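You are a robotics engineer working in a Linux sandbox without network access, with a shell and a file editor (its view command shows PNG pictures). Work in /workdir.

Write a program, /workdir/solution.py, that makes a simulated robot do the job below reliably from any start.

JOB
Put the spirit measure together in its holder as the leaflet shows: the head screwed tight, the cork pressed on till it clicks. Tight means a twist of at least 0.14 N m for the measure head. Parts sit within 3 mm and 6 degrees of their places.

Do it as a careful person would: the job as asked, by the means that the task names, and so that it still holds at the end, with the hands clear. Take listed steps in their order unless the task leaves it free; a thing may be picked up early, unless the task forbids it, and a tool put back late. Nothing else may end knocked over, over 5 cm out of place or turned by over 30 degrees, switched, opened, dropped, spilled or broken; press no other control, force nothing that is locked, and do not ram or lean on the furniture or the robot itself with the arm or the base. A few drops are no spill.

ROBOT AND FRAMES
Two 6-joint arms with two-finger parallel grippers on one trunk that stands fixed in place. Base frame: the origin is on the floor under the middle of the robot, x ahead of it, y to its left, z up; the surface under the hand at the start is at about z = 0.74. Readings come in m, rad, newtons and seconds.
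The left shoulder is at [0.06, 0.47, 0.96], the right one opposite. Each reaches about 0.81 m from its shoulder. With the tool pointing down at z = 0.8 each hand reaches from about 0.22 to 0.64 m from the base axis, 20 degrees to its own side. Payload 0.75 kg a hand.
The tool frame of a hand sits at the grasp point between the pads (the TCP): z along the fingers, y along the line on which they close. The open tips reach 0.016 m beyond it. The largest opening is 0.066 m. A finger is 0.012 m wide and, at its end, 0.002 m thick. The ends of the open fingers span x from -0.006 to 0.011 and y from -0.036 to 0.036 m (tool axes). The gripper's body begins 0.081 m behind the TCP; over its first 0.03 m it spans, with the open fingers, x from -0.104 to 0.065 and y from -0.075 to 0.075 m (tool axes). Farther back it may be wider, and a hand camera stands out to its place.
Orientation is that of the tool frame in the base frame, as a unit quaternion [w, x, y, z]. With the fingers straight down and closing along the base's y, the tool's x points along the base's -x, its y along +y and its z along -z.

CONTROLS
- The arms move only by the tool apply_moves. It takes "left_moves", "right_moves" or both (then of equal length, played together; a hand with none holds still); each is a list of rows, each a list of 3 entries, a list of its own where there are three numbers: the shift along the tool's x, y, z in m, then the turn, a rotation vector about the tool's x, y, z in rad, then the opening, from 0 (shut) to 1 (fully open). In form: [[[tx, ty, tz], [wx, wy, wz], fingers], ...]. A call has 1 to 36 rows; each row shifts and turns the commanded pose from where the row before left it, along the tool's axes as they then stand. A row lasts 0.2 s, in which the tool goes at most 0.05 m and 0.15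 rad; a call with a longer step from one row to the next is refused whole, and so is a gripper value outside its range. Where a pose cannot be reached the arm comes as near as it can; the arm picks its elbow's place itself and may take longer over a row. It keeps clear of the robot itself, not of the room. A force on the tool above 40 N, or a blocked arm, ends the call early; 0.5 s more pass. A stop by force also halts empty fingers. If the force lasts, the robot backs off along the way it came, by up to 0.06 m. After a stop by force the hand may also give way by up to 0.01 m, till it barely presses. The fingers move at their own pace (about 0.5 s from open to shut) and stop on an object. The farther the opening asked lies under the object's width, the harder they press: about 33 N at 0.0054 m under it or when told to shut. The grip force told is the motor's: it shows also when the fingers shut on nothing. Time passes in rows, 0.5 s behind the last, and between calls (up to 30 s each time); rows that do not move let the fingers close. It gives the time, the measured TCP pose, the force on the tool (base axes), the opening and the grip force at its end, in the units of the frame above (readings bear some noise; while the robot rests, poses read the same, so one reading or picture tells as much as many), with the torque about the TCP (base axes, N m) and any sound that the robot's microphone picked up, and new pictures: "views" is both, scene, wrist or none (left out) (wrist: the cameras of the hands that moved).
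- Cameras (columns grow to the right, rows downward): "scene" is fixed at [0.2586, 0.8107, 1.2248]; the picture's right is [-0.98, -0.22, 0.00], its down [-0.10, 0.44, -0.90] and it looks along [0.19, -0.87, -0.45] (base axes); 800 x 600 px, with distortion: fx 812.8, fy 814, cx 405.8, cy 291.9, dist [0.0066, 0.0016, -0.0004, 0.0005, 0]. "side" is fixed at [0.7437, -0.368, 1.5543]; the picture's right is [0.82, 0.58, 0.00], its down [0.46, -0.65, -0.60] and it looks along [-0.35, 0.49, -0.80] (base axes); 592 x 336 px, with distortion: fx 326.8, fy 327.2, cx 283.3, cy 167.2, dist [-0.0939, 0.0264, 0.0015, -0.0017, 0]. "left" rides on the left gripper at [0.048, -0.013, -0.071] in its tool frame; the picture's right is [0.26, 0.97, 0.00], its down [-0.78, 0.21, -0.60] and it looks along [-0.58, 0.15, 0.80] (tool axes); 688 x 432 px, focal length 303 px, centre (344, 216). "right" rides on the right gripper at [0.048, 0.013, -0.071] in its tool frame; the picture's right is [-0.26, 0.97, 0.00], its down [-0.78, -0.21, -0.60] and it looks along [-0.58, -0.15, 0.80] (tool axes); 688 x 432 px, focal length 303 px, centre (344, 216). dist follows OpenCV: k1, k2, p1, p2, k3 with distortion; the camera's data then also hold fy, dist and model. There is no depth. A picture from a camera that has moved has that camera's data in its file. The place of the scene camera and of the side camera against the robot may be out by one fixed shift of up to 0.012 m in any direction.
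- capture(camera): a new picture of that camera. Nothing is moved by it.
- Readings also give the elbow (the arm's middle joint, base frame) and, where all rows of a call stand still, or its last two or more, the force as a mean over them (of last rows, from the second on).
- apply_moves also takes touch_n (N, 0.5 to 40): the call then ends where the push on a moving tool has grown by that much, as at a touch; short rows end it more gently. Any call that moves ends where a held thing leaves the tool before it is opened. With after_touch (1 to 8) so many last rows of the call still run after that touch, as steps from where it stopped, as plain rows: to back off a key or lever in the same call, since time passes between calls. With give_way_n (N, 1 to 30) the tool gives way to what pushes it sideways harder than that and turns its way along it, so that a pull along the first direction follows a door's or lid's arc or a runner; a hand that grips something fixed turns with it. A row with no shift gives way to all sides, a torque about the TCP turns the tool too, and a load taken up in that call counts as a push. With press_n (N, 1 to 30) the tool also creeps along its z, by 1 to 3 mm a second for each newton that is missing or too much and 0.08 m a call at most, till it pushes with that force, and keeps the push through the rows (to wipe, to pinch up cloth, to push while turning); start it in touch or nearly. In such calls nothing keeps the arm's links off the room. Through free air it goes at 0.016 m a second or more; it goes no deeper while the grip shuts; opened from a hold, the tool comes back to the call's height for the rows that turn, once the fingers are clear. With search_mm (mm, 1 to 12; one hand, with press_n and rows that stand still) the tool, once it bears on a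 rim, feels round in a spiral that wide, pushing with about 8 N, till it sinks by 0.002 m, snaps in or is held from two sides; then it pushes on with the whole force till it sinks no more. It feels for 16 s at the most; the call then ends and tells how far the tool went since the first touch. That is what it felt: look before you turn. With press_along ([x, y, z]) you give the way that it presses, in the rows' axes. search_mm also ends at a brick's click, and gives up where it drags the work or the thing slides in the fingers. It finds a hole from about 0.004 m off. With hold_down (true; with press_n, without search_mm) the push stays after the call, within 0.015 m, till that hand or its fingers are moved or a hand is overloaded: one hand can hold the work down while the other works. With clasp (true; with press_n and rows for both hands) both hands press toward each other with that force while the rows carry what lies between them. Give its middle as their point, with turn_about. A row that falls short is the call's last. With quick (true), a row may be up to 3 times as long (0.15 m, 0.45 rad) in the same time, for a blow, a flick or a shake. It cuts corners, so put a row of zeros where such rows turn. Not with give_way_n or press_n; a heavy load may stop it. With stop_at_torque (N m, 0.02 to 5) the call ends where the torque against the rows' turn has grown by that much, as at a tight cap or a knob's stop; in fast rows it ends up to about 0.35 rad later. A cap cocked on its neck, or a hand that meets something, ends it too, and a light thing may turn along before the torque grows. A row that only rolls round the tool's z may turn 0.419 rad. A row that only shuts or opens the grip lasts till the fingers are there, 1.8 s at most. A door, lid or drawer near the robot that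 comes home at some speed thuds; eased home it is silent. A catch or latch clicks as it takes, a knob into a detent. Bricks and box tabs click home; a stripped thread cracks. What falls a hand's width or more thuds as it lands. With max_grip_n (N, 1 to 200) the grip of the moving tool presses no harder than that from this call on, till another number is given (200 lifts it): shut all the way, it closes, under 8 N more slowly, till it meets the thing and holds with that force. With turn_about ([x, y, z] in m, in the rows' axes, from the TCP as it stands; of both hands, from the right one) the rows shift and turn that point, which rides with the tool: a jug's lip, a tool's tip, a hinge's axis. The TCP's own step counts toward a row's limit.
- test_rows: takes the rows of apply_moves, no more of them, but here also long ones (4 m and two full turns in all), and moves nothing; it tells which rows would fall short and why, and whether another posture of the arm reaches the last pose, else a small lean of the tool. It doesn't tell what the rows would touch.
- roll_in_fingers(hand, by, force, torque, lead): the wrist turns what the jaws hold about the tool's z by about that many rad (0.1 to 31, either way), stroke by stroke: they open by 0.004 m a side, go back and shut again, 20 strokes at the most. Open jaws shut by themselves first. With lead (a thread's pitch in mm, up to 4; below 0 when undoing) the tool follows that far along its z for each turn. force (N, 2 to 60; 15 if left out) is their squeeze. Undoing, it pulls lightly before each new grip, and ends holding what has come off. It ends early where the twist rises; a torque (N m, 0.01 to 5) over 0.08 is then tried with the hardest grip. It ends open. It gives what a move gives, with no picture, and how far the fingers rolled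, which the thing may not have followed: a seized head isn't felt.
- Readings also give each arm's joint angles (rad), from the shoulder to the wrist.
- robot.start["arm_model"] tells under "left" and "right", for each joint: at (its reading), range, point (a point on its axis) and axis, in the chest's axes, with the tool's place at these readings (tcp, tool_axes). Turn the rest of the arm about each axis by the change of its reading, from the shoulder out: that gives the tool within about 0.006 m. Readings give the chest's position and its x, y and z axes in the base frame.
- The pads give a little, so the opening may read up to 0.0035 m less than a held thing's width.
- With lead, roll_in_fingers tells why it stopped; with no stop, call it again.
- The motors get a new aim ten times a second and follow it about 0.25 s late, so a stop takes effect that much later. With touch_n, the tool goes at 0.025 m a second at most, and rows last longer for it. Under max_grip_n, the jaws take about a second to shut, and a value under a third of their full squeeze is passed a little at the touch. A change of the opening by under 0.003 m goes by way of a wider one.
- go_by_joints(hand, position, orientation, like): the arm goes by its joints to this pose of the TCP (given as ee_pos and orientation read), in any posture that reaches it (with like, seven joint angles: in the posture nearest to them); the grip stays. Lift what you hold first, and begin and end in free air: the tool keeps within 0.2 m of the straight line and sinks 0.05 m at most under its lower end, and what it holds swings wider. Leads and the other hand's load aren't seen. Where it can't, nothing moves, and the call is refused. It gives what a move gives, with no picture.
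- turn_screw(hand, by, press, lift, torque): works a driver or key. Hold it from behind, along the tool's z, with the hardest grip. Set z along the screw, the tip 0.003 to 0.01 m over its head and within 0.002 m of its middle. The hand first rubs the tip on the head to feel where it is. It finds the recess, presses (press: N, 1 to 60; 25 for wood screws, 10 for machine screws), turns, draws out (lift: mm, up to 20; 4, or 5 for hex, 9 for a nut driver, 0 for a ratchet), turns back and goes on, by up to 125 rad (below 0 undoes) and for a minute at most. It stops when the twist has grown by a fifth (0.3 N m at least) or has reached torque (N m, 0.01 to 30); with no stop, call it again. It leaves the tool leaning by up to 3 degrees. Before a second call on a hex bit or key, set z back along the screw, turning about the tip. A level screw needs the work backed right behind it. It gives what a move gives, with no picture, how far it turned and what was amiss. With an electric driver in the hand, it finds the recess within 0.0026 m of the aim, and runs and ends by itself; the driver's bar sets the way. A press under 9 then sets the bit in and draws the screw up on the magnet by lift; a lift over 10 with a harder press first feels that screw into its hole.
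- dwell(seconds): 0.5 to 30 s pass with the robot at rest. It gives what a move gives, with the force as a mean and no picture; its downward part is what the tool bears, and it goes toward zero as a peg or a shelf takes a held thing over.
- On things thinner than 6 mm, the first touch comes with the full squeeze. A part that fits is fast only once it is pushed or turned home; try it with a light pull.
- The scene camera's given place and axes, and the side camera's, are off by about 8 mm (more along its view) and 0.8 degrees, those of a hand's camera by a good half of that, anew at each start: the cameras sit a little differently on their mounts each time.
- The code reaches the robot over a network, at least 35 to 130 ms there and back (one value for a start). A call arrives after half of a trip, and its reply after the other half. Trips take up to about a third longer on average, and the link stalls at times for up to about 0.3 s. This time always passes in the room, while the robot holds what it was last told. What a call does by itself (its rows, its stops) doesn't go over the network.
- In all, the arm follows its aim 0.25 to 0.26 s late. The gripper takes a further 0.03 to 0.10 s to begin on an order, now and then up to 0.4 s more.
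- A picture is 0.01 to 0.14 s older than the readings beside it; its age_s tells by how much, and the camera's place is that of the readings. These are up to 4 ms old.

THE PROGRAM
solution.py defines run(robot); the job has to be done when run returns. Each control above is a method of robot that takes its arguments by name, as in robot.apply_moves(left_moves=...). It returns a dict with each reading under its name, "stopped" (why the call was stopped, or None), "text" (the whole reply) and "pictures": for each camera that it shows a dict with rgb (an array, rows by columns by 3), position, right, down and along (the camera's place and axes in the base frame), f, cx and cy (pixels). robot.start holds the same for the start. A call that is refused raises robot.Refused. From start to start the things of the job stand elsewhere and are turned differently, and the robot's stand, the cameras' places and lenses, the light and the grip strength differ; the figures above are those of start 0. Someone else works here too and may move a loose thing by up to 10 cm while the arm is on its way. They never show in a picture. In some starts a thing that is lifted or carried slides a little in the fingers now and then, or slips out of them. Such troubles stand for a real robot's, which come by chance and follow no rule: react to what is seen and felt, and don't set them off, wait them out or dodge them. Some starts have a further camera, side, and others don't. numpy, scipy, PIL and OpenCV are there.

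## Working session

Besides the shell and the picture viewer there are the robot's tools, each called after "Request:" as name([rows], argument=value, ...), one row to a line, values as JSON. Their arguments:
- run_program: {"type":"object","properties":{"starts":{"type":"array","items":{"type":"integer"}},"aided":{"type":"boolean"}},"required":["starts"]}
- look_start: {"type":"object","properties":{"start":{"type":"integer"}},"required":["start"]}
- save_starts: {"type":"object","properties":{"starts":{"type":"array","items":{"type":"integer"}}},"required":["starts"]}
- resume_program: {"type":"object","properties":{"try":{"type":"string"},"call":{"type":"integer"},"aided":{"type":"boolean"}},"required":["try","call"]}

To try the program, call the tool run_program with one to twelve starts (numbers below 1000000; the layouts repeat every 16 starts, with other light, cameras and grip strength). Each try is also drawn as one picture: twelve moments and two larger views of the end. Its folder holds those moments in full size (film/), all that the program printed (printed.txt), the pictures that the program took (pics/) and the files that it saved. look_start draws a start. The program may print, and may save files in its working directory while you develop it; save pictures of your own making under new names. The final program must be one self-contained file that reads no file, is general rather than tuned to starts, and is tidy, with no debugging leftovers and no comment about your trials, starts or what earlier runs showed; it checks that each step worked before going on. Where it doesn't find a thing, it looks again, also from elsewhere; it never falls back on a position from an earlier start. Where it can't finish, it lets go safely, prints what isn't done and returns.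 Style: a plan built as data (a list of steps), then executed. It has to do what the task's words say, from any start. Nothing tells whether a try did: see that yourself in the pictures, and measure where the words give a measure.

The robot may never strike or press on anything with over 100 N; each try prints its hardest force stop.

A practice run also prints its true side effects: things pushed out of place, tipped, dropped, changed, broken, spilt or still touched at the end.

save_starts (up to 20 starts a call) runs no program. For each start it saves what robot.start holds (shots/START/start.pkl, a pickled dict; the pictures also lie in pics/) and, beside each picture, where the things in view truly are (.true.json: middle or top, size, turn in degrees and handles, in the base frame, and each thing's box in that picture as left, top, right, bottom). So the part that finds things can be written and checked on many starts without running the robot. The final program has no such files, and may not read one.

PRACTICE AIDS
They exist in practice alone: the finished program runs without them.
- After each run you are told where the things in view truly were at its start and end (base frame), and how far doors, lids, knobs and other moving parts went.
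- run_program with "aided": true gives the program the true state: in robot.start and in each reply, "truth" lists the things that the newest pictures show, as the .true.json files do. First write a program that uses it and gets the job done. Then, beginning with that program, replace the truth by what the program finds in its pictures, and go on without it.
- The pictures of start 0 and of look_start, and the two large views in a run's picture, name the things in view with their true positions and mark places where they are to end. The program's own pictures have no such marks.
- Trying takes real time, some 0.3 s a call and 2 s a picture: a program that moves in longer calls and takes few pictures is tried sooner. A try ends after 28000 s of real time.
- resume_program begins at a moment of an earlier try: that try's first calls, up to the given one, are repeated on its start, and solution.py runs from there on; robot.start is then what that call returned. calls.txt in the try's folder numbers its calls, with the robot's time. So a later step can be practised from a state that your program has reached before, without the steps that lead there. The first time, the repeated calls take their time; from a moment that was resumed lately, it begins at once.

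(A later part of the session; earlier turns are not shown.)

View /workdir/runs/040_start97/film.png

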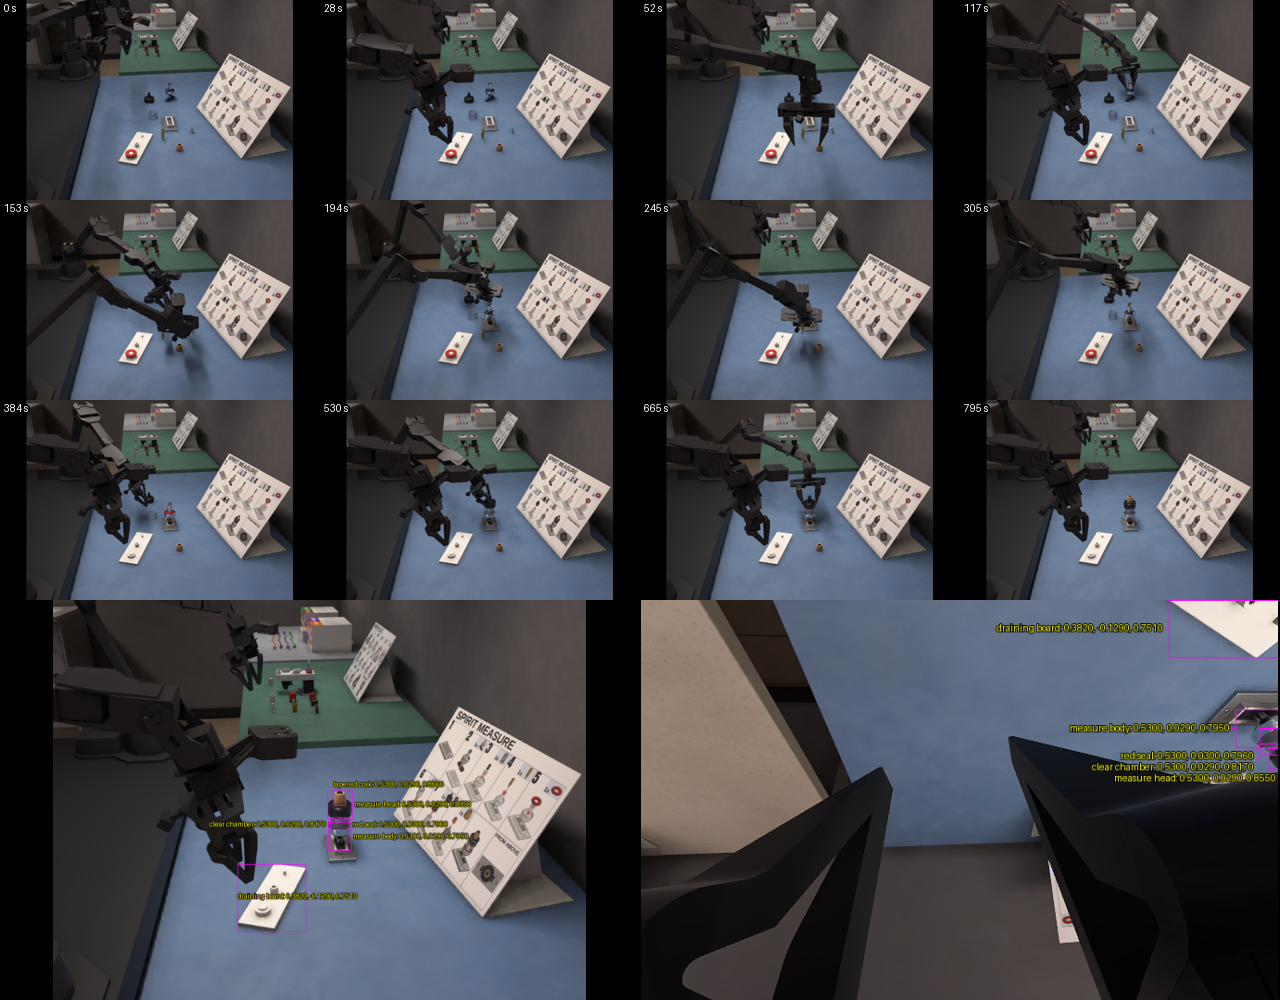

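```bash
cd /workdir; md5sum solution.py solution_038.py; python - <<'E'
import glob
from PIL import Image, ImageDraw
run='runs/040_start97'
files=[f for f in sorted(glob.glob(run+'/pics/*.png')) if '/000_' not in f]
num=[int(f.split('/')[-1][:3]) for f in files]
pairs=[i for i in range(len(files)-3) if 'left' in files[i][-9:] and 'right' in files[i+1][-9:] and num[i+1]==num[i]+1 and num[i+2]>num[i+1]+1 and num[i+3]>num[i+2]+1]
print([num[i] for i in pairs])
sel=[files[pairs[1]-2],files[pairs[1]-1],files[pairs[2]],files[pairs[2]+1],files[-2],files[-1]]
S=Image.new('RGB',(688*3,432*2))
for i,f in enumerate(sel):
    im=Image.open(f).convert('RGB'); ImageDraw.Draw(im).text((5,5),f[-14:],fill=(255,0,0)); S.paste(im,((i%3)*688,(i//3)*432))
S.save('/tmp/s97.png')
E
grep -n "^def screw_tight" -B75 -A22 solution.py | sed -n 1,110p
```

```text
4c511e6078eceff9097729ddadd5f754  solution.py
4c511e6078eceff9097729ddadd5f754  solution_038.py
[102, 155, 213, 267, 306, 352, 495]
2005-        return self.arm.send([shifted(aim, self.offset) for aim in aims], free=False, **options)
2006-
2007-    def miss(self):
2008-        sunk = THREAD * min(1, self.total / FREE_TURN)
2009-        return self.centre - UP * sunk - apply(self.arm.tool, pad_point(self.part))
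2010-
2011-    def twist(self):
2012-        return self.arm.reply[self.arm.side + "_moment"][2]
2013-
2014-    def regrip(self):
2015-        """Open, go back to where a stroke begins, with a run-up that takes up the joints' friction, and shut."""
2016-        self.arm.release(OPENING)
2017-        self.play(self.back[self.at::-6] + self.back[:1] + self.ahead[:RUN_UP + 1:RUN_UP // 2])
2018-        for _ in range(8):
2019-            if norm(self.miss()) < 1.3 * MM:
2020-                break
2021-            self.offset += 0.7 * self.miss()
2022-            self.play([self.ahead[RUN_UP]])
2023-        self.at = RUN_UP
2024-        self.arm.send([self.arm.aim], jaws=0, free=False)
2025-
2026-    def turn(self, steps, **options):
2027-        """Go on through some steps of the stroke, bearing down a little. False if that was stopped."""
2028-        before = self.arm.tool
2029-        free = self.play([shifted(self.ahead[step], -UP * min(0.005, 0.0003 * (step - RUN_UP))) for step in steps], **options)
2030-        turn = -rotation_vector(self.arm.tool[:3, :3] @ before[:3, :3].T)[2]
2031-        self.total += turn
2032-        self.at = steps[-1] if free else int(np.clip(self.at + abs(turn) / STROKE_STEP, 0, steps[-1]))
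2033-        return free
2034-
2035-    def stroke(self, brisk):
2036-        """Turn briskly by so much at most, and then by small steps that feel the twist. True once it is tight."""
2037-        self.regrip()
2038-        if abs(self.arm.width - self.part.width * MM) > 0.003:
2039-            raise Trouble(f"the hand gets no grip on the {self.part.name}")
2040-        end = min(len(self.ahead), RUN_UP + int(brisk / STROKE_STEP))
2041-        steps = [step for step in [RUN_UP + 1, RUN_UP + 3, *range(RUN_UP + 6, len(self.ahead), 4)] if step < end]
2042-        if steps and not self.turn(steps, stop_at_torque=0.35):
2043-            return self.stroke(0)
2044-        while self.at + 3 < len(self.ahead) and brisk < len(self.ahead) * STROKE_STEP:
2045-            if not self.turn(range(self.at + 1, self.at + 4)) or norm(self.miss()[:2]) > 0.005:
2046-                break
2047-            self.twists.append(self.twist())
2048-            if self.twist() > TIGHT:
2049-                self.turn([self.at] * 3)
2050-                if self.twist() > TIGHT:
2051-                    return True
2052-        return False
2053-
2054-    def jammed(self):
2055-        """Whether the twist came all at once, instead of growing as the seal is squeezed."""
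2056-        return np.median(self.twists[-4:-1]) < 0.14
2057-
2058-    def reverse(self):
2059-        self.ahead, self.back, self.at = self.back[::-1], self.ahead[::-1], len(self.ahead) - 1 - self.at
2060-
2061-    def back_off(self, strokes):
2062-        self.reverse()
2063-        for _ in range(strokes):
2064-            self.regrip()
2065-            self.turn(range(RUN_UP + 1, len(self.ahead), 2))
2066-        self.reverse()
2067-        self.twists = [0.0] * 4
2068-
2069-    def tighten(self):
2070-        """Turn stroke by stroke, backing off where the thread jams, and let go. True if the part got tight."""
2071-        for strokes in (1, 2, 4, 0):
2072-            tight = any(self.stroke(FREE_TURN - self.total) for _ in range(45) if self.total < 1.5 * FREE_TURN)
2073-            if not (tight and self.jammed()):
2074-                break
2075-            self.back_off(strokes)
2076-        withdraw(self.arm, self.part)
2077-        return tight
2078-
2079-
2080:def screw_tight(cell, part):
2081-    """Screw the seated part tight, and see that it has gone down its thread. If the thread didn't take, put it on anew."""
2082-    seat = seat_of(cell, part)
2083-    for _ in range(3):
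2084-        wrench = Wrench(cell, part)
2085-        tight = wrench.tighten()
2086-        frame = look_at_seat(cell, wrench.arm, part, False)
2087-        if frame is None:
2088-            break
2089-        if (seat - frame)[2, 3] > THREAD / 2:
2090-            if not tight:
2091-                break
2092-            cell.places[part.name] = shifted(seat, -UP * THREAD)
2093-            return
2094-        if tight:
2095-            break
2096-        cell.places[part.name] = frame
2097-        cell.built.remove(part.name)
2098-        fit_part(cell, part)
2099-    raise Trouble(f"the {part.name} does not screw down tight")
2100-
2101-
2102-# ---------------------------------------------------------------- the job
```

View /tmp/s97.png

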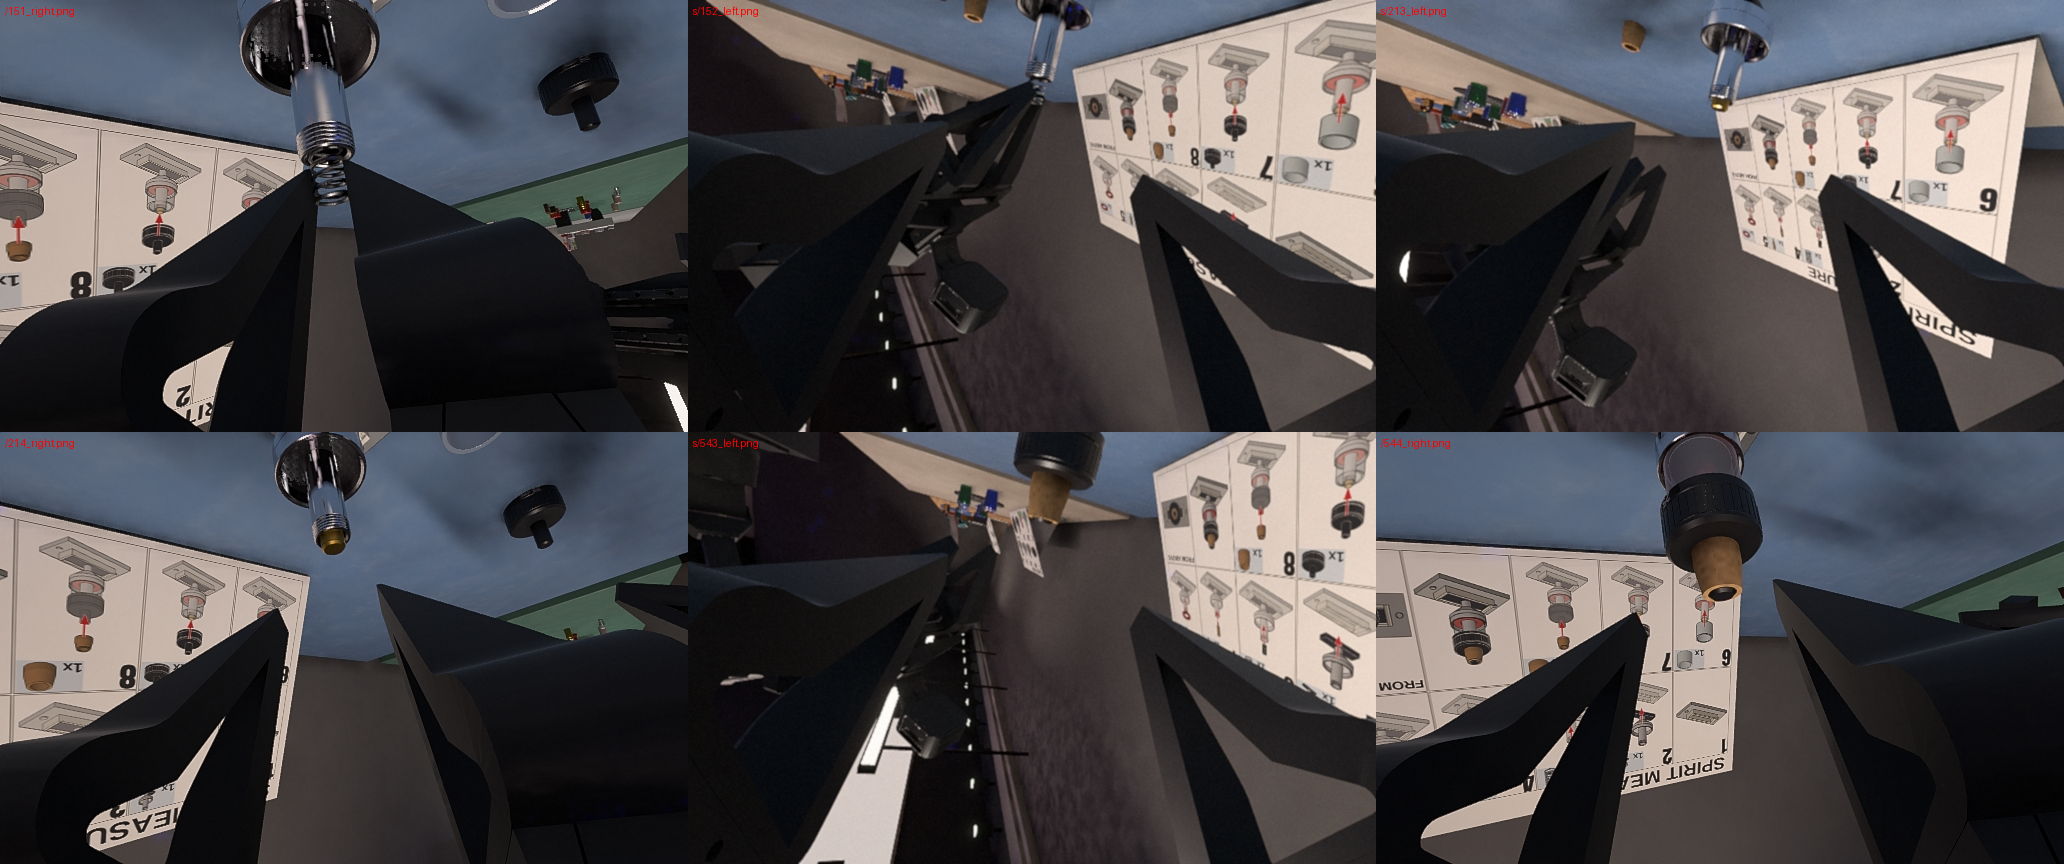

